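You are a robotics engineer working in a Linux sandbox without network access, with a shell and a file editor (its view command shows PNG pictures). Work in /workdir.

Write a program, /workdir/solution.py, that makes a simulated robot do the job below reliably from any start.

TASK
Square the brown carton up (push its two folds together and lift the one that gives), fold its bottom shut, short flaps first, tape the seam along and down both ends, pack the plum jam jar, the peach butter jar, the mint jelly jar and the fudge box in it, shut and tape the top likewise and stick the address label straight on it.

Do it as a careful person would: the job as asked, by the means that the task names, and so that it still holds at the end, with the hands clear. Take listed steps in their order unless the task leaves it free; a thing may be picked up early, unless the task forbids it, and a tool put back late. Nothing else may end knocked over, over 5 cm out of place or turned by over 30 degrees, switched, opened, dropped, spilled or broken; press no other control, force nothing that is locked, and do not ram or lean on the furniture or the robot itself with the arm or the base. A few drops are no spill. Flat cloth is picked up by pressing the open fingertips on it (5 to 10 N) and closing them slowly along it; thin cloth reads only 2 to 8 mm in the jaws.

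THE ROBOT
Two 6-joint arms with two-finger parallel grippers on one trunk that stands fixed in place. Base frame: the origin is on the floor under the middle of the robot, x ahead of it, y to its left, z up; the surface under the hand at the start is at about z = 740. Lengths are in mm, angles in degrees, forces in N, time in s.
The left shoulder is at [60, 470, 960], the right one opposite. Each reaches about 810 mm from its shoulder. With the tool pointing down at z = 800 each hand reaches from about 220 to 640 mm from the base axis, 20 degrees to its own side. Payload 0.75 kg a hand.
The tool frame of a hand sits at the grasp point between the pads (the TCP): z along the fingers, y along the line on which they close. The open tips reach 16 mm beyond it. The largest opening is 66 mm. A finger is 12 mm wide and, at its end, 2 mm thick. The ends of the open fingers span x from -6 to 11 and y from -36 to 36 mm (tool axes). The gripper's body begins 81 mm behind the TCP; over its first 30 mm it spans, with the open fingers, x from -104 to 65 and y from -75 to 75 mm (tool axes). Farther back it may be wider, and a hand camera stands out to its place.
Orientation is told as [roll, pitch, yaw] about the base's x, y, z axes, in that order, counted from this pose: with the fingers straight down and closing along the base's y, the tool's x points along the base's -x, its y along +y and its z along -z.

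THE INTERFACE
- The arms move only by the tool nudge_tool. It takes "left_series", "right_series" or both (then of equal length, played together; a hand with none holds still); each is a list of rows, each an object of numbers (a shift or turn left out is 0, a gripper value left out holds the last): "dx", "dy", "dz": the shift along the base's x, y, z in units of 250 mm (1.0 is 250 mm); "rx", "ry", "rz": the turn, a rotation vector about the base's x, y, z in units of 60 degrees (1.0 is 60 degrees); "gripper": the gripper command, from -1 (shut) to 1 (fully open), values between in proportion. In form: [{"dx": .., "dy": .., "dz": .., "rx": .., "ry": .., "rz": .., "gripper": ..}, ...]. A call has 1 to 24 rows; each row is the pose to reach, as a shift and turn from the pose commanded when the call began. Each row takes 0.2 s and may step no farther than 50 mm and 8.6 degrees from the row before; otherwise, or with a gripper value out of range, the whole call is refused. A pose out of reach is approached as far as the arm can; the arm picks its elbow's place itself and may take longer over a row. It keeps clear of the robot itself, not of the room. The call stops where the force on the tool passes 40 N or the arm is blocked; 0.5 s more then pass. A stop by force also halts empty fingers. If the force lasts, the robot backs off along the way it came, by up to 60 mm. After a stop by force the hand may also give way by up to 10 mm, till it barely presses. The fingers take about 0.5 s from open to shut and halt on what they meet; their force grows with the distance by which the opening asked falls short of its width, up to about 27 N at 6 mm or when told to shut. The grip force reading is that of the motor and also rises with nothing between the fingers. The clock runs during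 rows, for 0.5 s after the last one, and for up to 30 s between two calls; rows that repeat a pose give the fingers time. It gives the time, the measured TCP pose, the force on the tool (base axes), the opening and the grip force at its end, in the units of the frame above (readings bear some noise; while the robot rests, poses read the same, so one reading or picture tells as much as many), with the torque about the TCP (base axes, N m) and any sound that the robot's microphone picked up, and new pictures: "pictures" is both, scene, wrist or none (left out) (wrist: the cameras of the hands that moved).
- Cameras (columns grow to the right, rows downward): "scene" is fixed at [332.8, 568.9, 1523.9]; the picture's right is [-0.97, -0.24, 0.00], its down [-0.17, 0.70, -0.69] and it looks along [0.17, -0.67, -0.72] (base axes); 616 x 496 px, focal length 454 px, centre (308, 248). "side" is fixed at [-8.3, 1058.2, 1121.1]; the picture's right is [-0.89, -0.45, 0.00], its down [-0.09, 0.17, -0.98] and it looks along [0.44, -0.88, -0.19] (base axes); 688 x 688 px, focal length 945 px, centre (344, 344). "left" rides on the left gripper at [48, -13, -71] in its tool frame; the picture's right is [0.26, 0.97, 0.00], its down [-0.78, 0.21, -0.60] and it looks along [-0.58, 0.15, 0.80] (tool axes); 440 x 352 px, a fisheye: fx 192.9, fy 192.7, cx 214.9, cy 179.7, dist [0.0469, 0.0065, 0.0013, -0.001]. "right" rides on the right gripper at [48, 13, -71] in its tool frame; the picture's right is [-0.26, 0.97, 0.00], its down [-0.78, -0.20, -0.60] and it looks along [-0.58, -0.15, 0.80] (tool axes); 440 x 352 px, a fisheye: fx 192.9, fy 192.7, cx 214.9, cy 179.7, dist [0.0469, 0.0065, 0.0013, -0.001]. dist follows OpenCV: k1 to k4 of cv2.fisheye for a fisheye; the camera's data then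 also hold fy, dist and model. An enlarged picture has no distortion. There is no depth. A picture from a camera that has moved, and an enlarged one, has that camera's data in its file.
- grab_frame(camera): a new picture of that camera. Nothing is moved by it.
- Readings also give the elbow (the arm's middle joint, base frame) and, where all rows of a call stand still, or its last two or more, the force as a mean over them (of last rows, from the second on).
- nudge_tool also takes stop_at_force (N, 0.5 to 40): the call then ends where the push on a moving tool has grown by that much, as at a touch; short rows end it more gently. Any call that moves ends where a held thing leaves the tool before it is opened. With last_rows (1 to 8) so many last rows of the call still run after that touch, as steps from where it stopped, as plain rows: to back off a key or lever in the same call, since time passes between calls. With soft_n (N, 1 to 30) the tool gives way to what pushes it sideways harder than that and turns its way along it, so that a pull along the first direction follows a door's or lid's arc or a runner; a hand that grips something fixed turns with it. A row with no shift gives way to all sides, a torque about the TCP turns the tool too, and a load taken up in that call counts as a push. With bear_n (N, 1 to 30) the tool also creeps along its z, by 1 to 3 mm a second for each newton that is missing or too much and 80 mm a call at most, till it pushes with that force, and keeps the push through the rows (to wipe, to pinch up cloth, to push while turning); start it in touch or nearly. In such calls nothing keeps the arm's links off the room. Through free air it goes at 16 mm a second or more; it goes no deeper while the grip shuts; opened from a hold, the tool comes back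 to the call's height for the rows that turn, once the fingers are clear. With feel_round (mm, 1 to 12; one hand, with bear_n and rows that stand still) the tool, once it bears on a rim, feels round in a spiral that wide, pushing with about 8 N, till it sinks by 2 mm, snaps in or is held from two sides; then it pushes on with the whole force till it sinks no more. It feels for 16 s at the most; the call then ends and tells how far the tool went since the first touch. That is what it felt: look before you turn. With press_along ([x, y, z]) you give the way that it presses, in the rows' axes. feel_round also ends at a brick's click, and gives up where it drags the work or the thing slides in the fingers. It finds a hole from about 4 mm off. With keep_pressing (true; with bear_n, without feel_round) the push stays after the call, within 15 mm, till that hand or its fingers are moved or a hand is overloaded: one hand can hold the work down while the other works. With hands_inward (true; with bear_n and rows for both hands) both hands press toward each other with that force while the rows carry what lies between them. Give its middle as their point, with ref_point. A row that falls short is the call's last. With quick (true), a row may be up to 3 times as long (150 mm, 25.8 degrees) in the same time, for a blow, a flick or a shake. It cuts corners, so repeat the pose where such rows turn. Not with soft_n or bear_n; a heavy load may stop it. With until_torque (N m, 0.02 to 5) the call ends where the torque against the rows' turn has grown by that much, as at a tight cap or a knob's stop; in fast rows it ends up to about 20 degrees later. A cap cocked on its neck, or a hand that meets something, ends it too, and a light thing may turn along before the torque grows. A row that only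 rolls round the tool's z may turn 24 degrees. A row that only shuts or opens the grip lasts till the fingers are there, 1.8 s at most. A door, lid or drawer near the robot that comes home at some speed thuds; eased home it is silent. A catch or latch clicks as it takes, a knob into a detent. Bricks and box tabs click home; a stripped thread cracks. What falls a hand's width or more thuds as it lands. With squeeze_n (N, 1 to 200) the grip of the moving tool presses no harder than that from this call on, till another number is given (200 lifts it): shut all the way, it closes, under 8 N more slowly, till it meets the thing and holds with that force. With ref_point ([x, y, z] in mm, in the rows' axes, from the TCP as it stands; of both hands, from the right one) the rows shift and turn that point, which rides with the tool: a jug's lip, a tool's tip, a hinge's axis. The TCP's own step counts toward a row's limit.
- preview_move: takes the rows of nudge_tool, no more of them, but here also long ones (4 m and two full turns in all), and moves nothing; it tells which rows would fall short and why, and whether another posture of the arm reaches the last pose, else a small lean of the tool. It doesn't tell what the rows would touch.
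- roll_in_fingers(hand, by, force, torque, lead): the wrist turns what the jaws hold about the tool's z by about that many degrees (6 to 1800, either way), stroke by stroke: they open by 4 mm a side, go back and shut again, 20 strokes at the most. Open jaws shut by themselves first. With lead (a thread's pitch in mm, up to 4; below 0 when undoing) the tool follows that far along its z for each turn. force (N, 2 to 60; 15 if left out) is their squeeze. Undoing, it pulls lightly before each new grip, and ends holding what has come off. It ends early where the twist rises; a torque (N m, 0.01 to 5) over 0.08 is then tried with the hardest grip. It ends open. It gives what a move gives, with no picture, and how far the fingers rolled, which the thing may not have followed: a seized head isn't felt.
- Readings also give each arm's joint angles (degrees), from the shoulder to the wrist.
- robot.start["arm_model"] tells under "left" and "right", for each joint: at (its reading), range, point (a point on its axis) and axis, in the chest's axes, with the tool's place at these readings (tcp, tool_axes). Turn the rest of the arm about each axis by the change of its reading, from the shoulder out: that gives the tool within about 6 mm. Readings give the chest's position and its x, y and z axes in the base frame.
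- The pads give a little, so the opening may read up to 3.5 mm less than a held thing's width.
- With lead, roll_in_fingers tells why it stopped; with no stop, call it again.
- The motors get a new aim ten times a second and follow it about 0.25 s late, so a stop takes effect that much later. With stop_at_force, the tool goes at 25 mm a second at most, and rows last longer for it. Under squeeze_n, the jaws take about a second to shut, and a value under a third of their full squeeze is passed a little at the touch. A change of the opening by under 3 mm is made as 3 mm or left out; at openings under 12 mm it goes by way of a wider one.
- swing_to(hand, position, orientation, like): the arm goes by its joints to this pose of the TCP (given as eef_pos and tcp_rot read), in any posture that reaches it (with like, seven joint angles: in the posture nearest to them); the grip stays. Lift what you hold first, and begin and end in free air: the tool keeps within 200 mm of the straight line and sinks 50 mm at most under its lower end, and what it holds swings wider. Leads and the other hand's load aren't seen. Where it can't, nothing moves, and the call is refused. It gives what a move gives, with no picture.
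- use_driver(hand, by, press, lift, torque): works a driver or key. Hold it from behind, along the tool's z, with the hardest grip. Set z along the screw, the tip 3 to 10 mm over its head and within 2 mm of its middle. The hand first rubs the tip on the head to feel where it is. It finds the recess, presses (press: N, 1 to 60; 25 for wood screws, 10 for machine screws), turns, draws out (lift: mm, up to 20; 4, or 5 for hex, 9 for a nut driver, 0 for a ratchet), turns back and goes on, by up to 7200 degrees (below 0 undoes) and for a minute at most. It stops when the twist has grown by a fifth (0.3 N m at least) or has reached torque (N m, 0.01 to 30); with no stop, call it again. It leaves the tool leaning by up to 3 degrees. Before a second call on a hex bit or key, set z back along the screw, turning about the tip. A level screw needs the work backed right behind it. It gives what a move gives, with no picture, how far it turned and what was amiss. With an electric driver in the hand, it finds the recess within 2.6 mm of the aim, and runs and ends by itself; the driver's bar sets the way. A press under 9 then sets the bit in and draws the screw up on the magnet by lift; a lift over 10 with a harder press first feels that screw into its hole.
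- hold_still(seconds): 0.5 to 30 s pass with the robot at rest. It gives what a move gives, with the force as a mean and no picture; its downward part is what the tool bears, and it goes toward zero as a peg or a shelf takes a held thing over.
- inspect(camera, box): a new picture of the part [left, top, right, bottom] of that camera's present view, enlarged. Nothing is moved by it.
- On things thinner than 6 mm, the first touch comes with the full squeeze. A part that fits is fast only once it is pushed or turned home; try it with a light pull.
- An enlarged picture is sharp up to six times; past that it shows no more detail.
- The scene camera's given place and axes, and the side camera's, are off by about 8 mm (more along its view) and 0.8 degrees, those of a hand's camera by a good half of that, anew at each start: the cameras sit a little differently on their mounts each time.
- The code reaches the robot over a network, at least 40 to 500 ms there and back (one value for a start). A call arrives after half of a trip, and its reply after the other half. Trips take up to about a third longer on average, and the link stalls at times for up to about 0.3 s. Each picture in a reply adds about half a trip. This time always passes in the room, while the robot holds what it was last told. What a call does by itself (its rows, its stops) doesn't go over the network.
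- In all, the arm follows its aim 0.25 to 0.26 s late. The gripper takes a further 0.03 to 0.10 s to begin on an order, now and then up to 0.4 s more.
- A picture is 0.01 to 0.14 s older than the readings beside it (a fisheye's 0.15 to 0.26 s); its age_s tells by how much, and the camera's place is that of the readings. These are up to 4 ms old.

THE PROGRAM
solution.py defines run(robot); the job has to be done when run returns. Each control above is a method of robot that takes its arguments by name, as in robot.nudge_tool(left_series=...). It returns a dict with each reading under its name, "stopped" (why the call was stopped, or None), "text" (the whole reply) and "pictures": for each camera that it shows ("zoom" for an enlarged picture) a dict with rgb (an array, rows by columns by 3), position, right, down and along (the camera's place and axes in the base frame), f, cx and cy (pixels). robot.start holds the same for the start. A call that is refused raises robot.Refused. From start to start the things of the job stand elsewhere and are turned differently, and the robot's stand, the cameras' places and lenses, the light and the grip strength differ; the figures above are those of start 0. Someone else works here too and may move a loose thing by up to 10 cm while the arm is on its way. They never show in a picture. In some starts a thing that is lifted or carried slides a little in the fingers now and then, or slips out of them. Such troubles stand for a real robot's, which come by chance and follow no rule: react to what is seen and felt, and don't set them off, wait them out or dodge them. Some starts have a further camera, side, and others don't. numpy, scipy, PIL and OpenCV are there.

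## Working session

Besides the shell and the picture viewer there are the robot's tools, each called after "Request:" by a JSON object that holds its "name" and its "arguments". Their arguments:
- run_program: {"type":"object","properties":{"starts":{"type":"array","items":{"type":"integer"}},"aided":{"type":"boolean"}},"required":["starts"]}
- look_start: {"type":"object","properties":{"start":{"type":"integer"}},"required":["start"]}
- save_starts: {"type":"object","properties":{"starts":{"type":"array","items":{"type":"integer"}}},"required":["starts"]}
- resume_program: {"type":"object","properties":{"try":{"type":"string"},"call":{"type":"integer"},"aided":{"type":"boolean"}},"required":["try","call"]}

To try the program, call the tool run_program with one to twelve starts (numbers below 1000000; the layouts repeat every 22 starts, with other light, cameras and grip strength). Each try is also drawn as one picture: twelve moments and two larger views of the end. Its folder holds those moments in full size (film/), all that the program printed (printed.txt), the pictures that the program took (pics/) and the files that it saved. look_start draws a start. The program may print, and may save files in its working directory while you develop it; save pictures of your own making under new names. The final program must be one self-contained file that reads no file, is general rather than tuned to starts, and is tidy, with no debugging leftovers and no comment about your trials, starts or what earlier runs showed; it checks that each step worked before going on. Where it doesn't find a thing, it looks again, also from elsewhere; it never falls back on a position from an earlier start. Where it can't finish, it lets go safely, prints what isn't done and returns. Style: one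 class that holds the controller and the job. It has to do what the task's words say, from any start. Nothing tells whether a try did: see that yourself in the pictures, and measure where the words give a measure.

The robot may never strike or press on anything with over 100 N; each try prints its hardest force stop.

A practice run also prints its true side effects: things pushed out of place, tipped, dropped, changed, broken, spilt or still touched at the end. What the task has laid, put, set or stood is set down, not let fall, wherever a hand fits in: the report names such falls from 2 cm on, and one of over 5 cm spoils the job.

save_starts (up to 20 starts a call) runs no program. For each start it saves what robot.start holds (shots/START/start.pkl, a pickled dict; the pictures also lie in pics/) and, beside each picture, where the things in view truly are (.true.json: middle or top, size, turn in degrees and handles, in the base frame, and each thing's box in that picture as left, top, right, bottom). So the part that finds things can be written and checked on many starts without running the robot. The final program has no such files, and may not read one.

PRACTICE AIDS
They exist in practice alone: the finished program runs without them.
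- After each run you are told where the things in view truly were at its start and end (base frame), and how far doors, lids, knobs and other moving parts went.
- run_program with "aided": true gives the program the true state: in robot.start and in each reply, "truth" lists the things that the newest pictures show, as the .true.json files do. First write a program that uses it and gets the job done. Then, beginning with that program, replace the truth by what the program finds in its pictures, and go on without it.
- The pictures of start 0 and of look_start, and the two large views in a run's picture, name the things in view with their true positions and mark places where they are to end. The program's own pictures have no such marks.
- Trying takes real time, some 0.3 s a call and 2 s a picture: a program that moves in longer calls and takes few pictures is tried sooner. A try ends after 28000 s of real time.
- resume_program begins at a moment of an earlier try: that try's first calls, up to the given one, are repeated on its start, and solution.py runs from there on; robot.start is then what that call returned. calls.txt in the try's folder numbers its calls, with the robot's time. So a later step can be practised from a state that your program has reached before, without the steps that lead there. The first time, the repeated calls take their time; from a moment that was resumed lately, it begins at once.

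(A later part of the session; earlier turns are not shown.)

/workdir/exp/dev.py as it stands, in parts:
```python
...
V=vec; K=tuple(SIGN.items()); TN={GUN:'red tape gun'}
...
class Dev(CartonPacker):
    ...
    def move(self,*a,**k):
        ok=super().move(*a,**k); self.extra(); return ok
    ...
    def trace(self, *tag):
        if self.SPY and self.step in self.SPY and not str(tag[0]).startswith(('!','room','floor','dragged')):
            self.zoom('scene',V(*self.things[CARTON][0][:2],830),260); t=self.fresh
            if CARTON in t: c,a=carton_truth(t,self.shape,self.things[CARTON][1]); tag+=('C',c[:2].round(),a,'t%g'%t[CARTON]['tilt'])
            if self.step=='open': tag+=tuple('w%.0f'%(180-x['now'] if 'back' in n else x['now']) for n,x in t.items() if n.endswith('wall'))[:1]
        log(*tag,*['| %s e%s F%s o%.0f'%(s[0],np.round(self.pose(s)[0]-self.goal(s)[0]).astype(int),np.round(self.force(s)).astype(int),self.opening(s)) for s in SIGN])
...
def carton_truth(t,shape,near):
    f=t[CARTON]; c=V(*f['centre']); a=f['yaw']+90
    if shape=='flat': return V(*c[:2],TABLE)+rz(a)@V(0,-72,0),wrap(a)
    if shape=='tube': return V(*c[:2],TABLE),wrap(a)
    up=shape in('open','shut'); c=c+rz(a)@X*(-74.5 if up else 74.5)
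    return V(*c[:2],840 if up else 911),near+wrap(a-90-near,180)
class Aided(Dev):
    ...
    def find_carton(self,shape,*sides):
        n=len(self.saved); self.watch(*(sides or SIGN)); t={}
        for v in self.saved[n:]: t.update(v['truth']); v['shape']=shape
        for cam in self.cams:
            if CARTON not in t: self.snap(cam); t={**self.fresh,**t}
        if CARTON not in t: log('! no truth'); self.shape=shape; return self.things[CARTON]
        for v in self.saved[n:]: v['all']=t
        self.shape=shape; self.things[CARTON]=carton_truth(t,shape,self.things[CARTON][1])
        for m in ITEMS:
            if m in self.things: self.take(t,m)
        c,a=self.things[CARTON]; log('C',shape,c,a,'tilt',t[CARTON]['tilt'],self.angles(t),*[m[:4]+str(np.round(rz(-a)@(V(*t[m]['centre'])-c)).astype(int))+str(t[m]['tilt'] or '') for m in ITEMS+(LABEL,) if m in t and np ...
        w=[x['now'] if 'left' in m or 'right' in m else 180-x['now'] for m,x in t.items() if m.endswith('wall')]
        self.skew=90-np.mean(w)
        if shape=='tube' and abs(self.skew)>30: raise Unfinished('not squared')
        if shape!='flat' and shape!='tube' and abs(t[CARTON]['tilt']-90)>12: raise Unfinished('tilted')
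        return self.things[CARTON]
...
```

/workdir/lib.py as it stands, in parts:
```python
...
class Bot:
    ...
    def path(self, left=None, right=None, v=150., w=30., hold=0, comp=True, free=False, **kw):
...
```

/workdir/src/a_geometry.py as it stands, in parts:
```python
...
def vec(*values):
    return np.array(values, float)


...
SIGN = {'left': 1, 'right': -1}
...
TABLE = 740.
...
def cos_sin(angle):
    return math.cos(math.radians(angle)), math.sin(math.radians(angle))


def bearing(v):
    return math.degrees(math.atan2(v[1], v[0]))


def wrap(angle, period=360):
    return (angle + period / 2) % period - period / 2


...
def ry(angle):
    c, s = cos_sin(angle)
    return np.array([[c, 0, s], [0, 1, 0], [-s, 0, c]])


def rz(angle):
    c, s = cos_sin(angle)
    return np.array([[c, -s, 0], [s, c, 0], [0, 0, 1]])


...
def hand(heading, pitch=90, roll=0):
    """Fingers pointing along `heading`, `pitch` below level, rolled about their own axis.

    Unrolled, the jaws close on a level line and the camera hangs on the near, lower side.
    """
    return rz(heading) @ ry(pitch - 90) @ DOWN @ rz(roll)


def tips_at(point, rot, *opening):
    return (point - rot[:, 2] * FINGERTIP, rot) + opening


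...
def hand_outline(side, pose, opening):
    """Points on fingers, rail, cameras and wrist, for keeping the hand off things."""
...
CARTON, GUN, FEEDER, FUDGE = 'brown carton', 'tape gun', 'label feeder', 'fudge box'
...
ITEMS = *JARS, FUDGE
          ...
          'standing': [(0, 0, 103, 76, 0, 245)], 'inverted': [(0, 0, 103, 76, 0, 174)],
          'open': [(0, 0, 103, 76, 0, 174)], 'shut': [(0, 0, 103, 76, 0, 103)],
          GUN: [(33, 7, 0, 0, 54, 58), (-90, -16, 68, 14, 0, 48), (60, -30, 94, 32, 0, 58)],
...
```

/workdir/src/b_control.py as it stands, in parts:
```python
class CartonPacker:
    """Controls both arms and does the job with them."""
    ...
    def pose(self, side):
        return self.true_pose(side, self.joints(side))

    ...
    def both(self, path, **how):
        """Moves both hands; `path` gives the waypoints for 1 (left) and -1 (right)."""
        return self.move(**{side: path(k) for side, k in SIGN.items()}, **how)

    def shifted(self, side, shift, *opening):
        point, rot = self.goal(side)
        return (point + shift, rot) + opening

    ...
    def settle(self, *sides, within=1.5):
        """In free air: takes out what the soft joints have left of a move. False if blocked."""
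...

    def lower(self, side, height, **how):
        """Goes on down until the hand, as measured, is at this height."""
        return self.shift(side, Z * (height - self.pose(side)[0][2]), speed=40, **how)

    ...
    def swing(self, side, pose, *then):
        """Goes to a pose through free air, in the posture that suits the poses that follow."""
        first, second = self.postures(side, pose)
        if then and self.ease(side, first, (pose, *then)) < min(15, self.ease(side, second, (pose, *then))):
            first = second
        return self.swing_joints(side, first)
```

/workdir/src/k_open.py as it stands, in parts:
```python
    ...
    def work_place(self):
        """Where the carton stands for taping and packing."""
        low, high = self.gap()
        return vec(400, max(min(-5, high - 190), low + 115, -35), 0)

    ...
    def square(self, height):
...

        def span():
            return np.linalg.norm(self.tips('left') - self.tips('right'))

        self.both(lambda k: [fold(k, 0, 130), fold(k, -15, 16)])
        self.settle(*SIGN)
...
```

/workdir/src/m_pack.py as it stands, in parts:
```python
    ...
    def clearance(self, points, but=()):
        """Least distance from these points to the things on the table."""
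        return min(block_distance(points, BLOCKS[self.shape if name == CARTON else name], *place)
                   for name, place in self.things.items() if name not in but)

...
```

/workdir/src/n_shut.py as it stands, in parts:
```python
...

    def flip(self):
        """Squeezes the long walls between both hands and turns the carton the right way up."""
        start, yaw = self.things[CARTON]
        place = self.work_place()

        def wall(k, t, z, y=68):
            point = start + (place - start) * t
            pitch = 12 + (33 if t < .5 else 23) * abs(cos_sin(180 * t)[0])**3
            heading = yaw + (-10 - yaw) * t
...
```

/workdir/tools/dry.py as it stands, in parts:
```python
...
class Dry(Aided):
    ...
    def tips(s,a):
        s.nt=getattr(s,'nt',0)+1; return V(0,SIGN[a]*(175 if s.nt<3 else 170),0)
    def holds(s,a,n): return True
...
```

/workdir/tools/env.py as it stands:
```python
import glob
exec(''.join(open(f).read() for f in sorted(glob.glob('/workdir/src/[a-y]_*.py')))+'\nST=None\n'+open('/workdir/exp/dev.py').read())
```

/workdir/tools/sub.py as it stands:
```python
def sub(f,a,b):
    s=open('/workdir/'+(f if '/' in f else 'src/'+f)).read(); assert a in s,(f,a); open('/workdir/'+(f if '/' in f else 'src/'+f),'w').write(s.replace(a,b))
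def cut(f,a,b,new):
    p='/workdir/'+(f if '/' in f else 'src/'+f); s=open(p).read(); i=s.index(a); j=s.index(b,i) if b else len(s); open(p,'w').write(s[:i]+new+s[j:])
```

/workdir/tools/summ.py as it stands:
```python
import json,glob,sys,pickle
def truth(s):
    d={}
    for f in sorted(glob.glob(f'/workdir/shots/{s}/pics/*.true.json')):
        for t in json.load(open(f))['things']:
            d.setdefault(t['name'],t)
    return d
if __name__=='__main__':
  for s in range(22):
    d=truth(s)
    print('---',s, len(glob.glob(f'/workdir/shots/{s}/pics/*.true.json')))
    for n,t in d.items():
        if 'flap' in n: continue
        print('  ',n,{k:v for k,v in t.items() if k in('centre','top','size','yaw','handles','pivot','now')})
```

```bash
cd /workdir && cat runs/074_start2/log.txt | cut -c1-200
```

```text
17 180 66 rise [14.7 9.3] carton 0 span 160 [ 9. 16. -3.] [ -0. -17. -3.] pitch [17.9 18.1]
14 180 66 rise [10. 10.5] carton 10 span 158 [ 9. 15. -3.] [ 0. -16. -4.] pitch [14.6 14.9]
11 180 66 rise [ 8.9 10.7] carton 11 span 158 [ 8. 14. -4.] [ 1. -15. -3.] pitch [11.6 12. ]
8 180 66 rise [10.4 11.7] carton 12 span 157 [ 8. 15. -4.] [ 1. -16. -3.] pitch [8.6 8.8]
2 180 66 rise [11.4 13.3] carton 13 span 155 [ 9. 13. -5.] [ -0. -14. -3.] pitch [2.1 2.2]
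14 180 0 rise [12.5 9.8] carton 12 span 158 [ 9. 10. -2.] [ 1. -11. -4.] pitch [14.7 15.5]
8 180 0 rise [12.4 12.4] carton 12 span 155 [ 9. 11. -4.] [ 0. -14. -3.] pitch [8.2 8.1]
14 90 66 rise [ 9.3 13.9] carton 12 span 170 [11. 16. -4.] [ -1. -18. -2.] pitch [14.4 14.8]
25 90 0 rise [13.8 16.7] carton 0 span 154 [ 1. 11. -3.] [ -4. -13. -3.] pitch [26. 26.1]
8 90 0 rise [12. 11.9] carton 12 span 154 [10. 10. -4.] [ 0. -10. -4.] pitch [8.7 8.7]
! limit left [ 21.5 38.6 81.9 84.9 73.8 177.6]
! limit right [ 22.8 13.1 124.5 114.8 52.4 179.8]
! run:1438 ['left hand out of reach, approached as far as the arm can: row 5 (row 5: joint 6 at its end (1 is at the should']
! limit left [ 23.9 45.6 83.3 87.6 69.6 179.1]
! limit right [ 25.4 27.4 122.7 123.4 54.9 180.8]
! settle:383 ['left hand out of reach, approached as far as the arm can: row 3 (row 3: joint 6 at its end (1 is at the should']
! limit left [ 24.1 44.5 84.8 88.2 66.7 -177.1]
! limit right [ 26.2 26.7 123.8 126.6 53.4 176.9]
! settle:383 ['left hand out of reach, approached as far as the arm can: row 1 (row 1: joint 6 at its end (1 is at the should']
! blocked ['left'] | l e[-41 -16 51] F[-7 4 1] o66 | r e[ 1 1 -4] F[ 2 1 -3] o66
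21 0 66 rise [18.6 19.4] carton 12 span 173 [-0. 22. 3.] [ 1. -19. -7.] pitch [25.3 17.8]
! limit left [ 25.4 51.4 74.7 87.7 78.1 -178. ]
! limit right [ 20.2 29.1 121.5 116.3 57.3 180.2]
! blocked ['right'] | l e[-39 -9 36] F[ 3 -1 0] o66 | r e[-19 4 -30] F[-3 -1 2] o66
18 0 66 rise [ 3.7 20.1] carton 12 span 173 [ 4. 23. -3.] [ 1. -23. -2.] pitch [ 5.8 13.5]
! limit left [ 26.2 52. 78.1 95.2 75.2 177.1]
! limit right [ 17.9 33. 119.7 112.3 66.4 181.2]
! settle:383 ['left hand out of reach, approached as far as the arm can: row 14 (row 14: joint 4 at its end (1 is at the shou']
! settle:383 ['left hand out of reach, approached as far as the arm can: row 19 (row 19: joint 2 at its end (1 is at the shou']
! blocked ['left'] | l e[-42 -15 40] F[-17 11 4] o66 | r e[-8 -1 -3] F[ 2 1 -4] o66
! run:1440 ['left hand out of reach, approached as far as the arm can: row 2 (row 2: joint 2 at its end (1 is at the should']
15 0 66 rise [55.6 20.3] carton 0 span 191 [-19. 12. 5.] [ 3. 1. -3.] pitch [34.5 12.3]
! run:1440 ['left hand out of reach, approached as far as the arm can: row 1 (row 1: joint 2 at its end (1 is at the should']
! limit left [ 26.9 77.7 17.6 80.5 100.6 -173.2]
! limit right [ 18.4 27.4 132.1 128.9 64.6 181.3]
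! settle:383 ['right hand out of reach, approached as far as the arm can: row 7 (row 7: joint 6 at its end (1 is at the shoul']
! limit left [ 25.3 54.6 66.3 64.6 66.2 -179.6]
! settle:383 ['left hand out of reach, approached as far as the arm can: row 1 (row 1: joint 4 at its end (1 is at the should']
! blocked ['left', 'right'] | l e[-69 -2 62] F[-1 2 3] o66 | r e[-28 -12 0] F[0 1 1] o66
! run:1440 ['left hand out of reach, approached as far as the arm can: row 3 (row 3: joint 4 at its end (1 is at the should']
12 0 66 rise [ 4.7 19.5] carton 0 span 192 [ 2. -2. -4.] [ 2. 0. -3.] pitch [-19.4 10.7]
! limit left [ 31.8 42.6 96. 118.7 56.7 178.5]
! limit right [ 14. 32.6 131.4 122.8 74.4 180.4]
! settle:383 ['left hand out of reach, approached as far as the arm can: row 1 (row 1: joint 4 at its end (1 is at the should']
! settle:383 ['left hand out of reach, approached as far as the arm can: row 1 (row 1: joint 4 at its end (1 is at the should']
! blocked ['left', 'right'] | l e[-68 27 37] F[ 2 -2 -2] o66 | r e[-41 -23 -23] F[ 2 0 -4] o66
! run:1440 ['left hand out of reach, approached as far as the arm can: row 2 (row 2: joint 4 at its end (1 is at the should']
6 0 66 rise [29.9 32.6] carton 0 span 240 [ 2. -2. -4.] [ 2. 0. -4.] pitch [-21.8 7.3]
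```

```bash
cd /workdir && ls runs | tail -12; for s in 0 2 5 14; do echo "--- $s"; ./lg 70 $s open 2>/dev/null | grep -A3 '^C flat\|^room' | grep '^C \|^room\|^dragged' | cut -c1-150 | head -12; done
```

```text
066_start5
067_start2
068_start2
069_start2
070_start0
070_start14
070_start2
070_start5
071_start2
072_start2
073_start2
074_start2
--- 0
C flat [460.7 -10.7 740. ] 11.0 tilt 0 bbf=0 bw=178 fbf=0 ftf=0 lbf=0 ltf=0 lw=2 rbf=-0
dragged | l e[7 -1 12] F[6 -3 4] o0 | r e[15 0 15] F[8 1 6] o0
C flat [428.3 0.9 740. ] 9.0 tilt 0 bbf=0 bw=178 fbf=0 ftf=0 lbf=0 ltf=0 lw=2
C flat [426.3 8.9 740. ] 9.0 tilt 0 bbf=0 bw=178 fbf=0 ftf=0 lbf=0 ltf=0 lw=2
--- 2
C flat [465. 10. 740.] 0.0 tilt 0 bbf=0 bw=178 fbf=0 lbf=0 ltf=0 lw=2 rbf=-0 rtf=-0 rw=2
dragged | l e[11 0 14] F[7 -2 5] o0 | r e[11 2 14] F[8 2 4] o0
C flat [428.5 11.4 740. ] -6.0 tilt 0 bbf=0 bw=178 fbf=0 lbf=0 ltf=0 lw=2 rtf=-0
C flat [426.2 7.5 740. ] -7.0 tilt 0 bbf=0 btf=0 bw=178 fbf=0.1 lbf=0 lw=2 rtf=-0
--- 5
C flat [465. 110. 740.] 0.0 tilt 0 bbf=0 bw=178 fbf=0 lbf=0 ltf=0 lw=2 rbf=-0 rw=2
dragged | l e[12 -3 15] F[8 -2 8] o0 | r e[13 1 17] F[9 5 5] o0
C flat [429.5 109.4 740. ] -6.0 tilt 0 bbf=0 bw=178 fbf=0 lbf=0 ltf=0 lw=2 rbf=-0
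--- 14
C flat [453.7 45.6 740. ] 110.0 tilt 0 btf=0 bw=178 fbf=0 ftf=0 lbf=0 ltf=0 lw=2 rtf=-0
dragged | l e[7 -2 16] F[-8 11 16] o0 | r e[13 3 16] F[8 2 5] o0
C flat [440.8 -34.3 740. ] 66.0 tilt 0 bbf=0.5 btf=0.5 bw=178 fbf=0.1 ftf=0 lbf=0 ltf=0 lw=2
dragged | l e[2 -3 15] F[-8 8 10] o0 | r e[12 2 16] F[8 2 6] o0
C flat [438.6 -36.7 740. ] 20.0 tilt 0 bbf=0.4 bw=178 fbf=0.1 ftf=0 lbf=0 ltf=0.4 lw=2
dragged | l e[2 -6 13] F[-10 6 13] o0 | r e[6 2 15] F[-8 -10 17] o0
C flat [480.5 -8.6 740. ] -6.0 tilt 0 bbf=0.4 btf=0.4 bw=178 fbf=0.1 lbf=0 lw=2 rtf=-0
C flat [482.5 4.4 740. ] -6.0 tilt 0 bbf=0.4 btf=0.4 bw=178 fbf=0.1 lbf=0 lw=2 rtf=-0
dragged | l e[11 3 14] F[-8 10 12] o0 | r e[5 7 16] F[5 5 6] o0
C flat [485. -8.3 740. ] -8.0 tilt 0 bbf=0.4 btf=0.4 bw=178 fbf=0.1 lbf=0 lw=2 rtf=-0
C flat [483.7 -7.1 740. ] -9.0 tilt 0 bbf=0.4 btf=0.4 bw=178 fbf=0.1 lbf=0 lw=2 rtf=0
C flat [483.7 -1.1 740. ] -9.0 tilt 0 bbf=0.5 btf=0.4 bw=178 fbf=0.1 lbf=0 lw=2 rtf=0
```

```bash
cd /workdir; cat tools/dry.py; cat > /tmp/l.py <<'E'
exec(open('/workdir/tools/env.py').read())
import sys; sys.path.insert(0,'/workdir/tools')
from summ import truth
for n in range(22):
    t=truth(n); g=t.get('red tape gun'); f=t.get(FEEDER); c=t.get(CARTON)
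    s=lambda x:'%4d %4d %4d'%(x['centre'][0],x['centre'][1],x['yaw']) if x else '   -    -    -'
    print('%2d'%n,'gun',s(g),'| feeder',s(f),'| carton',s(c),'|',*['(%d,%d)'%tuple(t[m]['centre'][:2]) if m in t else '-' for m in ITEMS])
E
python3 /tmp/l.py
```

```text
# kinematic dry run of the whole job on a layout: ideal robot, ideal world
import sys,os; sys.path.insert(0,'/workdir/tools')
exec(open('/workdir/tools/env.py').read()); from summ import truth
os.chdir('/tmp')
class Dry(Aided):
    def __init__(s,n):
        s.truth={}; s.fresh={}; s.saved=[]; s.cams={}
        for m in range(n%22,40,22): s.truth.update(truth(m))
        s.truth.setdefault('red tape gun',dict(centre=[439,s.truth[CARTON]['centre'][1]-345,769],yaw=6))
        if FEEDER not in s.truth: s.truth[FEEDER]=dict(centre=[420,s.truth[CARTON]['centre'][1]+298,777],yaw=-90)
        f=s.truth[FEEDER]; s.truth[LABEL]=dict(centre=V(*f['centre'][:2],815)+rz(f['yaw']+90)@V(-26,0,0),yaw=f['yaw'])
        s.reply={'stopped':None,'text':'','time':0}
        for a in SIGN: s.reply.update({a+'_joint angles':np.insert(TOUR[-1],2,0),a+'_opening':50,a+'_contact_force':[0]*3,a+'_wrist_torque':[0]*3})
        r=s.reply; CartonPacker.__init__(s,type('R',(),dict(start=r))()); s.notes=[]; s.nflat=0
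    def where(s): return [f.name for f in traceback.extract_stack() if f.name not in('go','move','both','shift','grip','swing','swing_joints','where','check','roll','settle','lower')][-1]
    def check(s,a,q,extra=''):
        w=[]
        if joint_room(q)<2: w.append('limit%d'%np.argmin(np.minimum(q-JOINT_LOW,JOINT_HIGH-q)))
        if abs(q[4])<8: w.append('singular')
        if shoulder_load(q,s.payload[a])>13: w.append('load')
        p,R=forward(a,q); wr=p-R[:,2]*HAND
        if np.linalg.norm(wr-SHOULDER[a])>602: w.append('far')
        o=hand_outline(a,(p,R),30)
        if ((o[:,0]<190)&(o[:,2]<845)).any(): w.append('platform')
        if np.linalg.norm((wr-SHOULDER[a])[:2])<150 and s.where()!='survey': w.append('base')
        for n in (GUN,FEEDER)+ITEMS:
            if n in s.things and not (n==GUN and (s.payload[a]>.3 or 'gun' in s.where())) and not (n in ITEMS and s.where() in('pick','put_in','set_aside','let_go')) and not (n==FEEDER and s.where()=='take_label'):
                c=s.clearance(o,[m for m in s.things if m!=n])
                if c<0: w.append('hit '+n[:5]+' L%d'%[f.lineno for f in traceback.extract_stack() if f.name==s.where()][-1])
        for x in w:
            x='%s/%s:%s'%(s.where(),a[0],x)
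            if x not in s.notes: s.notes.append(x)
    def setq(s,a,q): s.aim[a]=q; s.reply[a+'_joint angles']=np.insert(q,2,0)
    def move(s,speed=150.,turn=35.,hold=0,options=None,**paths):
        rows=CartonPacker.plan_rows(s,paths,max(speed,100),35)
        for r in rows:
            for a in paths: s.check(a,r[a][0]); s.setq(a,r[a][0])
        return True
    def swing_joints(s,a,q): s.check(a,q); s.setq(a,q); return True
    def look(s,a): pass
    def calibrate(s,v): pass
    def tips(s,a):
        s.nt=getattr(s,'nt',0)+1; return V(0,SIGN[a]*(175 if s.nt<3 else 170),0)
    def holds(s,a,n): return True
    def still_there(s,n,a): return True
    def measure_gun(s): s.gun_grip=V(44,0,-3),ry(-6)@RG
    def trace(s,*t):
        if t[0] in('aside','label'): s.notes.append(' '.join(str(x)[:14] for x in t))
        if t[0]=='picked' and any(t[2][1:]): s.notes.append('awkward '+t[1][:4])
    def tape_report(s,l): pass
    def find_carton(s,shape,*sides):
        s.watch(*(sides or SIGN)); s.shape=shape; c,a=s.things[CARTON]; lo,hi=s.gap()
        if shape=='flat':
            s.nflat+=1
            if s.nflat>1: c,a=s.next_stop(a)
        if shape=='tube': s.skew=12; c=c+rz(a)@Y*72; s.notes.append('%s %d room %.0f tube %d'%(s.flat_place[0][:2],s.flat_place[1],s.fold_room(*s.flat_place),c[1]))
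        if shape not in('flat','tube'): c=V(*c[:2],840 if shape in('open','shut') else 911)
        s.things[CARTON]=c,a; return c,a
for n in map(int,sys.argv[1:] or range(22)):
    b=Dry(n)
    try:
        for _,f in b.steps(): f()
    except Unfinished as e: b.notes.append(repr(e))
    print(n,'gap %d'%(b.gap()[1]-b.gap()[0]),'; '.join(b.notes))
 0 gun  439 -263    6 | feeder  479  301  -54 | carton  447   60  -79 | (674,227) (618,63) (595,-428) (455,-438)
 1 gun    -    -    - | feeder  441  330  -90 | carton  465   32  -90 | (465,185) (686,249) (575,-487) (468,-491)
 2 gun    -    -    - | feeder  441  380  -90 | carton  465   82  -90 | (665,209) (664,446) (583,-393) (712,-365)
 3 gun    -    -    - | feeder  428  463  -56 | carton  419  161 -101 | (563,370) (584,476) (501,-444) (684,-348)
 4 gun  439 -363    6 | feeder    -    -    - | carton  409  -12  -74 | (569,288) (689,328) (727,-484) (336,-528)
 5 gun  489 -163    6 | feeder  441  480  -90 | carton  465  182  -90 | (648,325) (493,345) (650,-309) (527,-335)
 6 gun    -    -    - | feeder  391  430  -90 | carton  415  132  -90 | (279,447) (630,157) (593,-56) (501,-423)
 7 gun    -    -    - | feeder  391  330  -90 | carton  453   36 -100 | (508,362) (283,252) (405,-509) (529,-451)
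 8 gun    -    -    - | feeder  454  354 -122 | carton  386   99  -85 | (620,-123) (642,270) (545,-446) (741,-407)
 9 gun    -    -    - | feeder  523  301  -65 | carton  402   13  -82 | (486,439) (504,176) (561,-446) (661,-170)
10 gun  439 -213    6 | feeder  409  441 -103 | carton  425  117  -95 | (531,321) (379,308) (706,-194) (404,-459)
11 gun    -    -    - | feeder  385  280  -85 | carton  384   72  -79 | (597,365) (431,476) (459,-510) (681,-314)
12 gun  489 -363    6 | feeder    -    -    - | carton  443    7  -71 | (650,-94) (694,172) (748,-460) (527,-538)
13 gun    -    -    - | feeder  391  430  -90 | carton  501  161  -92 | (507,366) (634,317) (664,-345) (563,-383)
14 gun  439 -313    6 | feeder    -    -    - | carton  386   21   20 | (642,171) (588,284) (664,-423) (474,-163)
15 gun  439 -413    6 | feeder  352  243  -86 | carton  475   -2 -109 | (561,210) (651,-87) (329,-549) (643,-213)
16 gun  439 -313    6 | feeder    -    -    - | carton  395   25  -91 | (688,231) (439,236) (648,-356) (615,-144)
17 gun    -    -    - | feeder  429  288  -95 | carton  416  -11  -99 | (640,378) (503,162) (651,-199) (685,-422)
18 gun  439 -413    6 | feeder  476  196 -119 | carton  369  -97  -62 | (616,-104) (512,355) (433,-595) (649,-278)
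19 gun  439 -213    6 | feeder    -    -    - | carton  401  107  -75 | (608,142) (497,286) (686,-239) (423,-390)
20 gun  439 -263    6 | feeder  449  296  -85 | carton  451   50  -91 | (598,195) (598,282) (662,-90) (493,-469)
21 gun  439 -213    6 | feeder  391  430  -90 | carton  415  132  -90 | (630,59) (623,299) (518,-406) (658,-238)
```

```bash
cd /workdir && cat > /tmp/e.py <<'E'
exec(open('/workdir/tools/sub.py').read())
cut('n_shut.py','    def flip(self):',None,'''    def on_wall(self, k, place, angle, second, lift=0, y=62):
        """Open fingertips on a long wall of the carton, tipped by `angle` from bottom up.

        They hold only while they stand nearly square to the wall, so they ride with it.
        """
        centre, yaw = place
        c, s = cos_sin(angle)
        axes = rz(yaw) @ ry(-angle)
        middle = vec(*centre[:2], TABLE + 86 * abs(c) + 103 * s + lift)
        return tips_at(middle + axes @ vec(52, k * y, 0 if second else 63),
                       axes @ ry(180 * second) @ hand(-k * 90, 11), 66)

    def tip_over(self, second, place):
        """Squeezes the carton between both hands and gives it a quarter turn onto a new place."""
        start = self.things[CARTON]

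        def wall(k, t, lift=0, y=62):
            between = [a + (b - a) * t for a, b in zip(start, place)]
            return self.on_wall(k, between, 90 * (second + t), second, lift, y)

        for side, k in SIGN.items():
            self.swing(side, wall(k, 0, 60, 110), wall(k, 0), wall(k, .5), wall(k, 1))
        self.both(lambda k: [wall(k, 0, 0, 92)])
        self.settle(*SIGN)
        self.both(lambda k: [wall(k, 0, 3)], speed=30)
        self.trace('squeezed')
        if not 140 < self.span() < 175:
            self.both(lambda k: [wall(k, 0, 0, 100), wall(k, 0, 80, 130)])
            return
        grip = np.mean([self.pose(side)[0][2] - wall(k, 0)[0][2] for side, k in SIGN.items()])
        self.both(lambda k: [wall(k, t, 22) for t in np.linspace(0, 1, 7)], speed=70, turn=25)
        self.trace('turned', round(grip, 1))
        self.move(**{side: [self.shifted(side, Z * (wall(k, 1, -3)[0][2] - self.pose(side)[0][2]))]
                     for side, k in SIGN.items()}, speed=30)
        self.trace('set down')
        self.both(lambda k: [wall(k, 1, 0, 88), wall(k, 1, 60, 100), wall(k, 1, 110, 150)], speed=80)
        self.things[CARTON] = place

    def flip(self):
        """Turns the carton the right way up, by way of one of its ends."""
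        def cost(place):
            hands = [hand_outline(side, self.on_wall(k, place, 180, 1, 0, 80), 66)
                     for side, k in SIGN.items()]
            return (3 * max(0, 12 - self.clearance(np.vstack(hands), [CARTON]))
                    + np.linalg.norm(place[0] - self.work_place()))

        place = min(((self.work_place() + (x, y, 0), -10) for x in (0, -10, -20)
                     for y in range(-25, 26, 5)), key=cost)
        self.trace('! flip to', place, cost(place))
        self.tip_over(0, place)
        self.find_carton('lying')
        self.tip_over(1, place)
''')
sub('k_open.py','''        def span():
            return np.linalg.norm(self.tips('left') - self.tips('right'))

''','')
s=open('/workdir/src/k_open.py').read().replace(' span()',' self.span()'); open('/workdir/src/k_open.py','w').write(s)
sub('b_control.py','''    def lower(self''','''    def span(self):
        return np.linalg.norm(self.tips('left') - self.tips('right'))

    def lower(self''')
sub('a_geometry.py',"""          'open': [""","""          'lying': [(0, 0, 86, 76, 0, 206)],
          'open': [""")
sub('exp/dev.py',"""    up=shape in""","""    if shape=='lying':
        w=[V(*x['centre']) for n,x in t.items() if n in(CARTON,CARTON+' back wall')]
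        if len(w)==2: a=bearing((w[0]-w[1])[:2])+90; a=near+wrap(a-near,180); c=(w[0]+w[1])/2
        else: a=near; c=c+rz(a)@Y*74.5*np.sign((V(400,0,0)-c)@rz(a)@Y)
        c=c+rz(a)@X*36; return V(*c[:2],946),a
    up=shape in""")
sub('exp/dev.py',"shape!='flat' and shape!='tube' and","shape not in('flat','tube','lying') and")
sub('tools/dry.py',"    def holds(","    def span(s): return 155 if s.shape!='flat' else CartonPacker.span(s)\n    def holds(")
sub('tools/dry.py',"if t[0] in('aside','label')","if t[0] in('aside','label','! flip to')")
sub('tools/dry.py',"str(x)[:14]","str(x)[:24]")
E
python3 /tmp/e.py && grep -n "span" src/k_open.py && time python3 tools/dry.py 2>&1 | sed 's/aside[^;]*;//g' | cut -c1-420
```

```text
117:        flat = self.span()
121:        self.trace('gave', round(flat - self.span()))
122:        if not 5 < flat - self.span() < 21:
0 gap 415 widen_gap/r:hit tape  L1157; let_go/r:hit tape  L892; [390. -16.] 0 room 15 tube -22; ! flip to (array([400.,  -5.,   0. 5.04783667406673; awkward peac;  label -80
1 gap 518  [435. -16.] 0 room 15 tube 0; ! flip to (array([400.,  -5.,   0. 0.0; label -70
2 gap 518 [420.  24.] -15 room 16 tube 0; ! flip to (array([400.,  -5.,   0. 0.0; awkward fudg;  label -70
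3 gap 527  [450. 104.] -10 room 22 tube 0; ! flip to (array([400.,  -5.,   0. 0.0; take_label/l:platform; label -80; take_label/l:base; stick_label/l:base
4 gap 524 square/l:hit label L764; [450. -48.] -15 room 15 tube -14; ! flip to (array([400.,  -5.,   0. 5.04783667406673; awkward fudg;  label -70
5 gap 518  [420. 128.] 0 room 17 tube 47; ! flip to (array([400.,  17.,   0. 0.0; label -70
6 gap 518   [450. 104.] -10 room 19 tube 0; ! flip to (array([400.,  -5.,   0. 0.0; awkward fudg;  label -80
7 gap 518  [450.   0.] -10 room 18 tube 0; ! flip to (array([400.,  -5.,   0. 0.0; label -80
8 gap 452 widen_gap/r:hit tape  L1157; let_go/r:hit tape  L892; [390.  24.] 0 room 15 tube 0; ! flip to (array([400.,  -5.,   0. 0.0; awkward fudg;  label -70
9 gap 488  [405. -16.] 0 room 18 tube -18; ! flip to (array([400.,  -5.,   0. 0.0; awkward fudg;  label -70
10 gap 517   [450. 104.] -10 room 15 tube 0; ! flip to (array([400.,  -5.,   0. 0.0; awkward mint;  put_in/r:limit5; label -70
11 gap 422 widen_gap/r:hit tape  L1157; let_go/r:hit tape  L892; [450. -24.] -15 room 16 tube -25; ! flip to (array([400.,  -5.,   0. 5.04783667406673; awkward fudg;  label -80; take_label/l:base; stick_label/l:base; stick_label/l:hit label L1268
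12 gap 543 awkward plum;  [450. -40.] 0 room 15 tube 0; ! flip to (array([400.,  -5.,   0. 5.04783667406673; awkward peac;  awkward mint;  label -70
13 gap 518   [450. 104.] -10 room 19 tube 0; ! flip to (array([400.,  -5.,   0. 0.0; label -80
14 gap 427 widen_gap/r:hit tape  L1157; let_go/r:hit tape  L892;   line_up_flat/l:hit label L699; [450. -48.] -10 room 17 tube -60; ! flip to (array([400. , -25.6,    20.04783667406673; take_label/l:base; take_label/l:platform; label -80; stick_label/l:base; stick_label/l:hit label L1268
15 gap 526   [465. -56.] 0 room 15 tube -61; ! flip to (array([400., -21.,   0. 15.04783667406673; tip_over/l:hit label L1104; awkward peac;  take_label/l:platform; label -80; take_label/l:base; stick_label/l:base; stick_label/l:hit label L1268
16 gap 570   [450.  40.] 0 room 18 tube 0; ! flip to (array([400.,  -5.,   0. 0.0; label -70
17 gap 513  [465. -32.] -15 room 22 tube -17; ! flip to (array([400.,  -5.,   0. 5.04783667406673; label -70
18 gap 462 [375. -96.] 0 room 17 tube -125; ! flip to (array([400., -35.,   0. 5.04783667406673; label -70
19 gap 493   [465.  96.] -15 room 14 tube 0; ! flip to (array([400.,  -5.,   0. 0.0; awkward fudg;  label -70
20 gap 428 widen_gap/r:hit tape  L1157; let_go/r:hit tape  L892;  [375. -16.] 5 room 15 tube -9; ! flip to (array([400.,  -5.,   0. 5.04783667406673; awkward mint;  label -70
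21 gap 518  [450. 104.] -10 room 19 tube 0; ! flip to (array([400.,  -5.,   0. 0.0; awkward plum;  awkward fudg;  label -80
real	0m45.504s
user	0m42.778s
sys	0m0.292s
```

```bash
cd /workdir && ./mk Aided flip label 70 2 tape1
```

```text
resume /workdir/runs/070_start2 258
```

Request:
{"name": "resume_program", "arguments": {"try": "070_start2", "call": 258, "aided": true}}

```text
start 2: the program ran to its end; ended at 439 s after 30 calls; force stops 1, the hardest at 41 N; side effects: parcel is still touched; parcel back is still touched; picture: runs/075_start2/film.png
truly, at the start (base frame, mm): brown carton middle [465.0, 82.0, 742.0], turned -90.0 degrees; plum jam jar middle [665.0, 209.0, 773.0], turned -21.0 degrees; brown carton inside top [423.0, 82.0, 816.0], turned -90.0 degrees; peach butter jar middle [664.0, 446.0, 773.0], turned -117.0 degrees; mint jelly jar middle [583.0, -393.0, 773.0], turned -55.0 degrees; fudge box middle [712.0, -365.0, 760.0], turned 94.0 degrees; address label middle [415.0, 380.0, 815.0], turned -90.0 degrees; brown carton left bottom flap middle [384.0, 110.0, 748.0], turned to 0.0 degrees (shut 90.0, open 0.0); label feeder middle [441.0, 380.0, 777.0], turned -90.0 degrees; brown carton left wall middle [465.0, 110.0, 748.0], turned to 2.0 degrees (shut 90.0, open 0.0); brown carton front bottom flap middle [380.0, 82.0, 742.0], turned to 0.0 degrees (shut 90.0, open 0.0); brown carton left top flap middle [546.0, 110.0, 748.0], turned to 0.0 degrees (shut 90.0, open 0.0); brown carton front top flap middle [550.0, 82.0, 742.0], turned to 0.0 degrees (shut 90.0, open 0.0); brown carton back bottom flap middle [380.0, -62.0, 751.0], turned to 0.0 degrees (shut 90.0, open 0.0); brown carton back wall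 middle [465.0, -62.0, 751.0], turned to 178.0 degrees (shut 90.0, open 0.0); brown carton right bottom flap middle [384.0, -90.0, 744.0], turned to -0.0 degrees (shut 90.0, open 0.0)
truly, at the end (base frame, mm): brown carton middle [402.0, -83.0, 790.0], turned 168.0 degrees; plum jam jar middle [665.0, 209.0, 773.0], turned -21.0 degrees; brown carton inside top [417.0, -10.0, 748.0], turned 168.0 degrees; peach butter jar middle [664.0, 446.0, 773.0], turned -117.0 degrees; mint jelly jar middle [583.0, -393.0, 773.0], turned -55.0 degrees; fudge box middle [712.0, -365.0, 760.0], turned 94.0 degrees; address label middle [415.0, 380.0, 815.0], turned -90.0 degrees; brown carton back top flap middle [429.0, 63.0, 875.0], turned to 1.0 degrees (shut 90.0, open 0.0); brown carton front top flap middle [402.0, -82.0, 875.0], turned to 0.6 degrees (shut 90.0, open 0.0); brown carton back wall middle [429.0, 63.0, 790.0], turned to 91.8 degrees (shut 90.0, open 0.0); brown carton right top flap middle [316.0, 12.0, 871.0], turned to -0.0 degrees (shut 90.0, open 0.0); brown carton right wall middle [316.0, 12.0, 790.0], turned to 88.2 degrees (shut 90.0, open 0.0); brown carton front bottom flap middle [409.0, -47.0, 742.0], turned to 90.2 degrees (shut 90.0, open 0.0); brown carton back bottom flap middle [421.0, 27.0, 742.0], turned to 90.1 degrees (shut 90.0, open 0.0); brown carton right bottom flap middle [352.0, 5.0, 746.0], turned to 89.9 degrees (shut 90.0, open 0.0); brown carton left bottom flap middle [479.0, -24.0, 746.0], turned to 89.9 degrees (shut 90.0, open 0.0)
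truly, parts that move: brown carton left bottom flap turns from 90 (shut) to 0 (open) degrees: 0 at the start, 0 to 90 on the way, 89.9 at the end; brown carton left wall turns from 90 (shut) to 0 (open) degrees: 2 at the start, 2 to 88.2 on the way, 88.2 at the end; brown carton front bottom flap turns from 90 (shut) to 0 (open) degrees: 0 at the start, 0 to 90.3 on the way, 90.2 at the end; brown carton left top flap turns from 90 (shut) to 0 (open) degrees: 0 at the start, -0.1 to 0.9 on the way, 0.9 at the end; brown carton front top flap turns from 90 (shut) to 0 (open) degrees: 0 at the start, 0 to 0.9 on the way, 0.6 at the end; brown carton back bottom flap turns from 90 (shut) to 0 (open) degrees: 0 at the start, 0 to 90.1 on the way, 90.1 at the end; brown carton back wall turns from 90 (shut) to 0 (open) degrees: 178 at the start, 91.8 to 178 on the way, 91.8 at the end; brown carton right bottom flap turns from 90 (shut) to 0 (open) degrees: -0 at the start, -0 to 90 on the way, 89.9 at the end
FAILED in flip Bumped('stopped in row 4 (right hand): the force on the tool passed its limit at 41 N (the readings are from after the s
```

```bash
cd /workdir && ./lg 75 2 flip 200
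```

```text
== flip 390
! flip to (array([400., -5., 0.]), -10) 0.0 | l e[1 0 2] F[0 -1 -2] o66 | r e[0 0 2] F[1 2 0] o66
squeezed C [441. -4.] -9.0 t90 | l e[14 17 -1] F[-4 19 2] o66 | r e[9 -14 -1] F[-7 -20 4] o66
turned 1.7 C [343. -3.] 20.0 t90 | l e[27 17 0] F[8 20 1] o66 | r e[10 -10 -4] F[-4 -19 1] o66
set down C [295. -56.] 76.0 t91 | l e[28 16 4] F[4 27 8] o66 | r e[9 -10 -2] F[-10 -26 8] o66
C lying [410.7 -11.5 946. ] -11.987511943460504 tilt 92 bbf=90.1 btf=1 bw=91.8 fbf=90.3 ftf=0.6 lbf=89.9 rbf=89.9 rtf=-0 rw=88.2
squeezed C [421. -11.] -14.410109479855763 t90 | l e[17 17 2] F[-1 20 3] o66 | r e[6 -11 -1] F[-10 -21 5] o66
turned 3.4 C [451. -17.] -10.856413348062247 t90 | l e[16 17 -5] F[4 24 0] o66 | r e[9 -14 -9] F[-1 -23 1] o66
FAILED Bumped('stopped in row 4 (right hand): the force on the tool passed its limit at 41 N (the readings are from after the stop); the commanded pose is no ['flip:1120', 'tip_over:1101', 'move:1360'
```

```bash
cd /workdir && cat > /tmp/e.py <<'E'
exec(open('/workdir/tools/sub.py').read())
sub('n_shut.py','lift=0, y=62):\n        """Open','lift=0, y=69):\n        """Open')
sub('n_shut.py','def wall(k, t, lift=0, y=62)','def wall(k, t, lift=0, y=69)')
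sub('n_shut.py','wall(k, 1, -3)[0][2]','wall(k, 1, grip - 2)[0][2]')
E
python3 /tmp/e.py; ./mk Aided flip label 70 2 tape1
```

```text
resume /workdir/runs/070_start2 258
```

Request:
{"name": "resume_program", "arguments": {"try": "070_start2", "call": 258, "aided": true}}

```text
start 2: the program ran to its end; ended at 587 s after 146 calls; force stops 0; side effects: none; picture: runs/076_start2/film.png
truly, at the start (base frame, mm): brown carton middle [465.0, 82.0, 742.0], turned -90.0 degrees; plum jam jar middle [665.0, 209.0, 773.0], turned -21.0 degrees; brown carton inside top [423.0, 82.0, 816.0], turned -90.0 degrees; peach butter jar middle [664.0, 446.0, 773.0], turned -117.0 degrees; mint jelly jar middle [583.0, -393.0, 773.0], turned -55.0 degrees; fudge box middle [712.0, -365.0, 760.0], turned 94.0 degrees; address label middle [415.0, 380.0, 815.0], turned -90.0 degrees; brown carton left bottom flap middle [384.0, 110.0, 748.0], turned to 0.0 degrees (shut 90.0, open 0.0); label feeder middle [441.0, 380.0, 777.0], turned -90.0 degrees; brown carton left wall middle [465.0, 110.0, 748.0], turned to 2.0 degrees (shut 90.0, open 0.0); brown carton front bottom flap middle [380.0, 82.0, 742.0], turned to 0.0 degrees (shut 90.0, open 0.0); brown carton left top flap middle [546.0, 110.0, 748.0], turned to 0.0 degrees (shut 90.0, open 0.0); brown carton front top flap middle [550.0, 82.0, 742.0], turned to 0.0 degrees (shut 90.0, open 0.0); brown carton back bottom flap middle [380.0, -62.0, 751.0], turned to 0.0 degrees (shut 90.0, open 0.0); brown carton back wall middle [465.0, -62.0, 751.0], turned to 178.0 degrees (shut 90.0, open 0.0); brown carton right bottom flap middle [384.0, -90.0, 744.0], turned to -0.0 degrees (shut 90.0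, open 0.0)
truly, at the end (base frame, mm): brown carton middle [400.0, -93.0, 790.0], turned 167.0 degrees; plum jam jar middle [365.0, -48.0, 780.0], turned -129.0 degrees; brown carton inside top [416.0, -21.0, 748.0], turned 167.0 degrees; peach butter jar middle [453.0, -68.0, 780.0], turned -171.0 degrees; mint jelly jar middle [379.0, 35.0, 780.0], turned 27.0 degrees; fudge box middle [722.0, -364.0, 760.0], turned 97.0 degrees; address label middle [415.0, 380.0, 815.0], turned -90.0 degrees; brown carton right top flap middle [315.0, 2.0, 871.0], turned to -0.0 degrees (shut 90.0, open 0.0); red tape gun middle [493.0, -272.0, 769.0], turned 5.0 degrees; brown carton back top flap middle [428.0, 52.0, 875.0], turned to 1.0 degrees (shut 90.0, open 0.0); brown carton right wall middle [315.0, 2.0, 790.0], turned to 88.2 degrees (shut 90.0, open 0.0); brown carton back wall middle [429.0, 53.0, 790.0], turned to 91.8 degrees (shut 90.0, open 0.0); brown carton front top flap middle [400.0, -93.0, 875.0], turned to 0.2 degrees (shut 90.0, open 0.0); brown carton right bottom flap middle [351.0, -5.0, 746.0], turned to 89.9 degrees (shut 90.0, open 0.0); label feeder middle [441.0, 380.0, 777.0], turned -90.0 degrees; brown carton back bottom flap middle [420.0, 17.0, 742.0], turned to 90.1 degrees (shut 90.0, open 0.0)
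truly, parts that move: brown carton left bottom flap turns from 90 (shut) to 0 (open) degrees: 0 at the start, 0 to 90 on the way, 89.9 at the end; brown carton left wall turns from 90 (shut) to 0 (open) degrees: 2 at the start, 2 to 88.2 on the way, 88.2 at the end; brown carton front bottom flap turns from 90 (shut) to 0 (open) degrees: 0 at the start, 0 to 90.3 on the way, 90.2 at the end; brown carton left top flap turns from 90 (shut) to 0 (open) degrees: 0 at the start, -2.8 to 0.5 on the way, -1.5 at the end; brown carton front top flap turns from 90 (shut) to 0 (open) degrees: 0 at the start, 0 to 0.9 on the way, 0.2 at the end; brown carton back bottom flap turns from 90 (shut) to 0 (open) degrees: 0 at the start, 0 to 90.1 on the way, 90.1 at the end; brown carton back wall turns from 90 (shut) to 0 (open) degrees: 178 at the start, 91.8 to 178 on the way, 91.8 at the end; brown carton right bottom flap turns from 90 (shut) to 0 (open) degrees: -0 at the start, -0 to 90 on the way, 89.9 at the end
FAILED in pack Unfinished('the fudge box is out of reach')
```

```bash
cd /workdir && ./lg 76 2 flip 200
```

```text
== flip 390
! flip to (array([400., -5., 0.]), -10) 0.0 | l e[1 0 2] F[0 -1 -2] o66 | r e[0 0 2] F[1 2 0] o66
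squeezed C [433. -5.] -8.0 t90 | l e[8 8 -1] F[-3 12 2] o66 | r e[4 -8 -1] F[-6 -13 3] o66
turned 2.0 C [313. -21.] 44.0 t90 | l e[16 8 1] F[5 11 2] o66 | r e[7 -6 -3] F[-1 -11 0] o66
set down C [296. -43.] 64.0 t91 | l e[16 8 3] F[1 16 5] o66 | r e[5 -6 -4] F[-5 -15 2] o66
C lying [408.4 -10.8 946. ] -10.856413348062247 tilt 92 bbf=90.1 btf=1 bw=91.8 fbf=90.3 ftf=0.8 lbf=89.9 rbf=89.9 rtf=-0 rw=88.2
squeezed C [413. -12.] -12.067768958653332 t90 | l e[9 9 1] F[-3 13 3] o66 | r e[2 -6 0] F[-7 -14 4] o66
turned 3.3 C [446. -17.] -10.477423596004883 t91 | l e[8 9 -3] F[4 13 1] o66 | r e[5 -7 -5] F[0 -12 1] o66
set down C [445. -16.] -10.097504384075279 t90 | l e[7 8 3] F[-4 22 12] o66 | r e[4 -8 -5] F[-6 -23 6] o66
== pack 441
C open [411.5 -10.1 840. ] -12.0 tilt 90 bbf=90.1 btf=1 bw=91.8 fbf=90.2 ftf=0.8 ltf=0.5 rbf=89.9 rtf=-0 rw=88.2
picked plum jam jar (-30, 0, 0) | l e[-2 1 -6] F[1 -1 -5] o51 | r e[0 1 4] F[1 1 0] o66
in | l e[0 -2 1] F[1 -1 -1] o51 | r e[0 1 4] F[1 0 -1] o66
down | l e[1 -2 5] F[3 0 5] o51 | r e[-1 1 5] F[1 0 0] o66
C open [412.5 -15.1 840. ] -12.0 tilt 90 bbf=90.1 btf=1 bw=91.8 fbf=90.2 ftf=0.6 ltf=0.5 rbf=89.9 rtf=-0 rw=88.2 plum[-42 -37 -60]
picked peach butter jar (-15, 0, 0) | l e[-2 0 -7] F[-2 1 -5] o51 | r e[0 -2 -1] F[1 1 0] o66
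in | l e[2 0 2] F[1 -1 0] o51 | r e[-1 -2 0] F[2 0 0] o66
down | l e[-1 -2 4] F[-1 1 3] o51 | r e[-1 -2 0] F[0 2 0] o66
C open [416.8 -21.4 840. ] -13.0 tilt 90 bbf=90.1 btf=1 bw=91.8 fbf=90.2 ftf=0.2 ltf=-1.5 rbf=89.9 rtf=-0 rw=88.2 plum[-44 -38 -60] peac[46 -37 -60]
picked mint jelly jar (30, 0, 0) | l e[-2 2 0] F[2 -2 -1] o66 | r e[0 1 -2] F[1 0 -5] o51
in | l e[-2 2 1] F[1 -2 1] o66 | r e[3 -1 2] F[0 0 0] o51
down | l e[-2 2 2] F[1 -1 0] o66 | r e[1 1 5] F[0 0 3] o51
C open [416.8 -20.4 840. ] -13.0 tilt 90 btf=1 bw=91.8 fbf=90.2 ftf=0.2 ltf=-1.5 rbf=89.9 rtf=-0 rw=88.2 plum[-44 -39 -60] peac[46 -38 -60] mint[-49 45 -60]
! pick:883 ['stopped in row 2 (right hand): the held thing left the tool; the commanded pose is now the measured one']
picked fudge box (94.0, 0, -30) | l e[0 0 0] F[0 1 -1] o66 | r e[0 0 0] F[-6 0 0] o40
aside fudge box [600. -420. 740.] | l e[0 0 1] F[0 0 -1] o66 | r e[-1 0 -4] F[-3 0 3] o0
MOVED fudge box [600. -420. 740.] [722. -364. 760.]
FAILED Unfinished('the fudge box is out of reach') ['pack:971', 'pick:870', 'choose_grasp:861']
```

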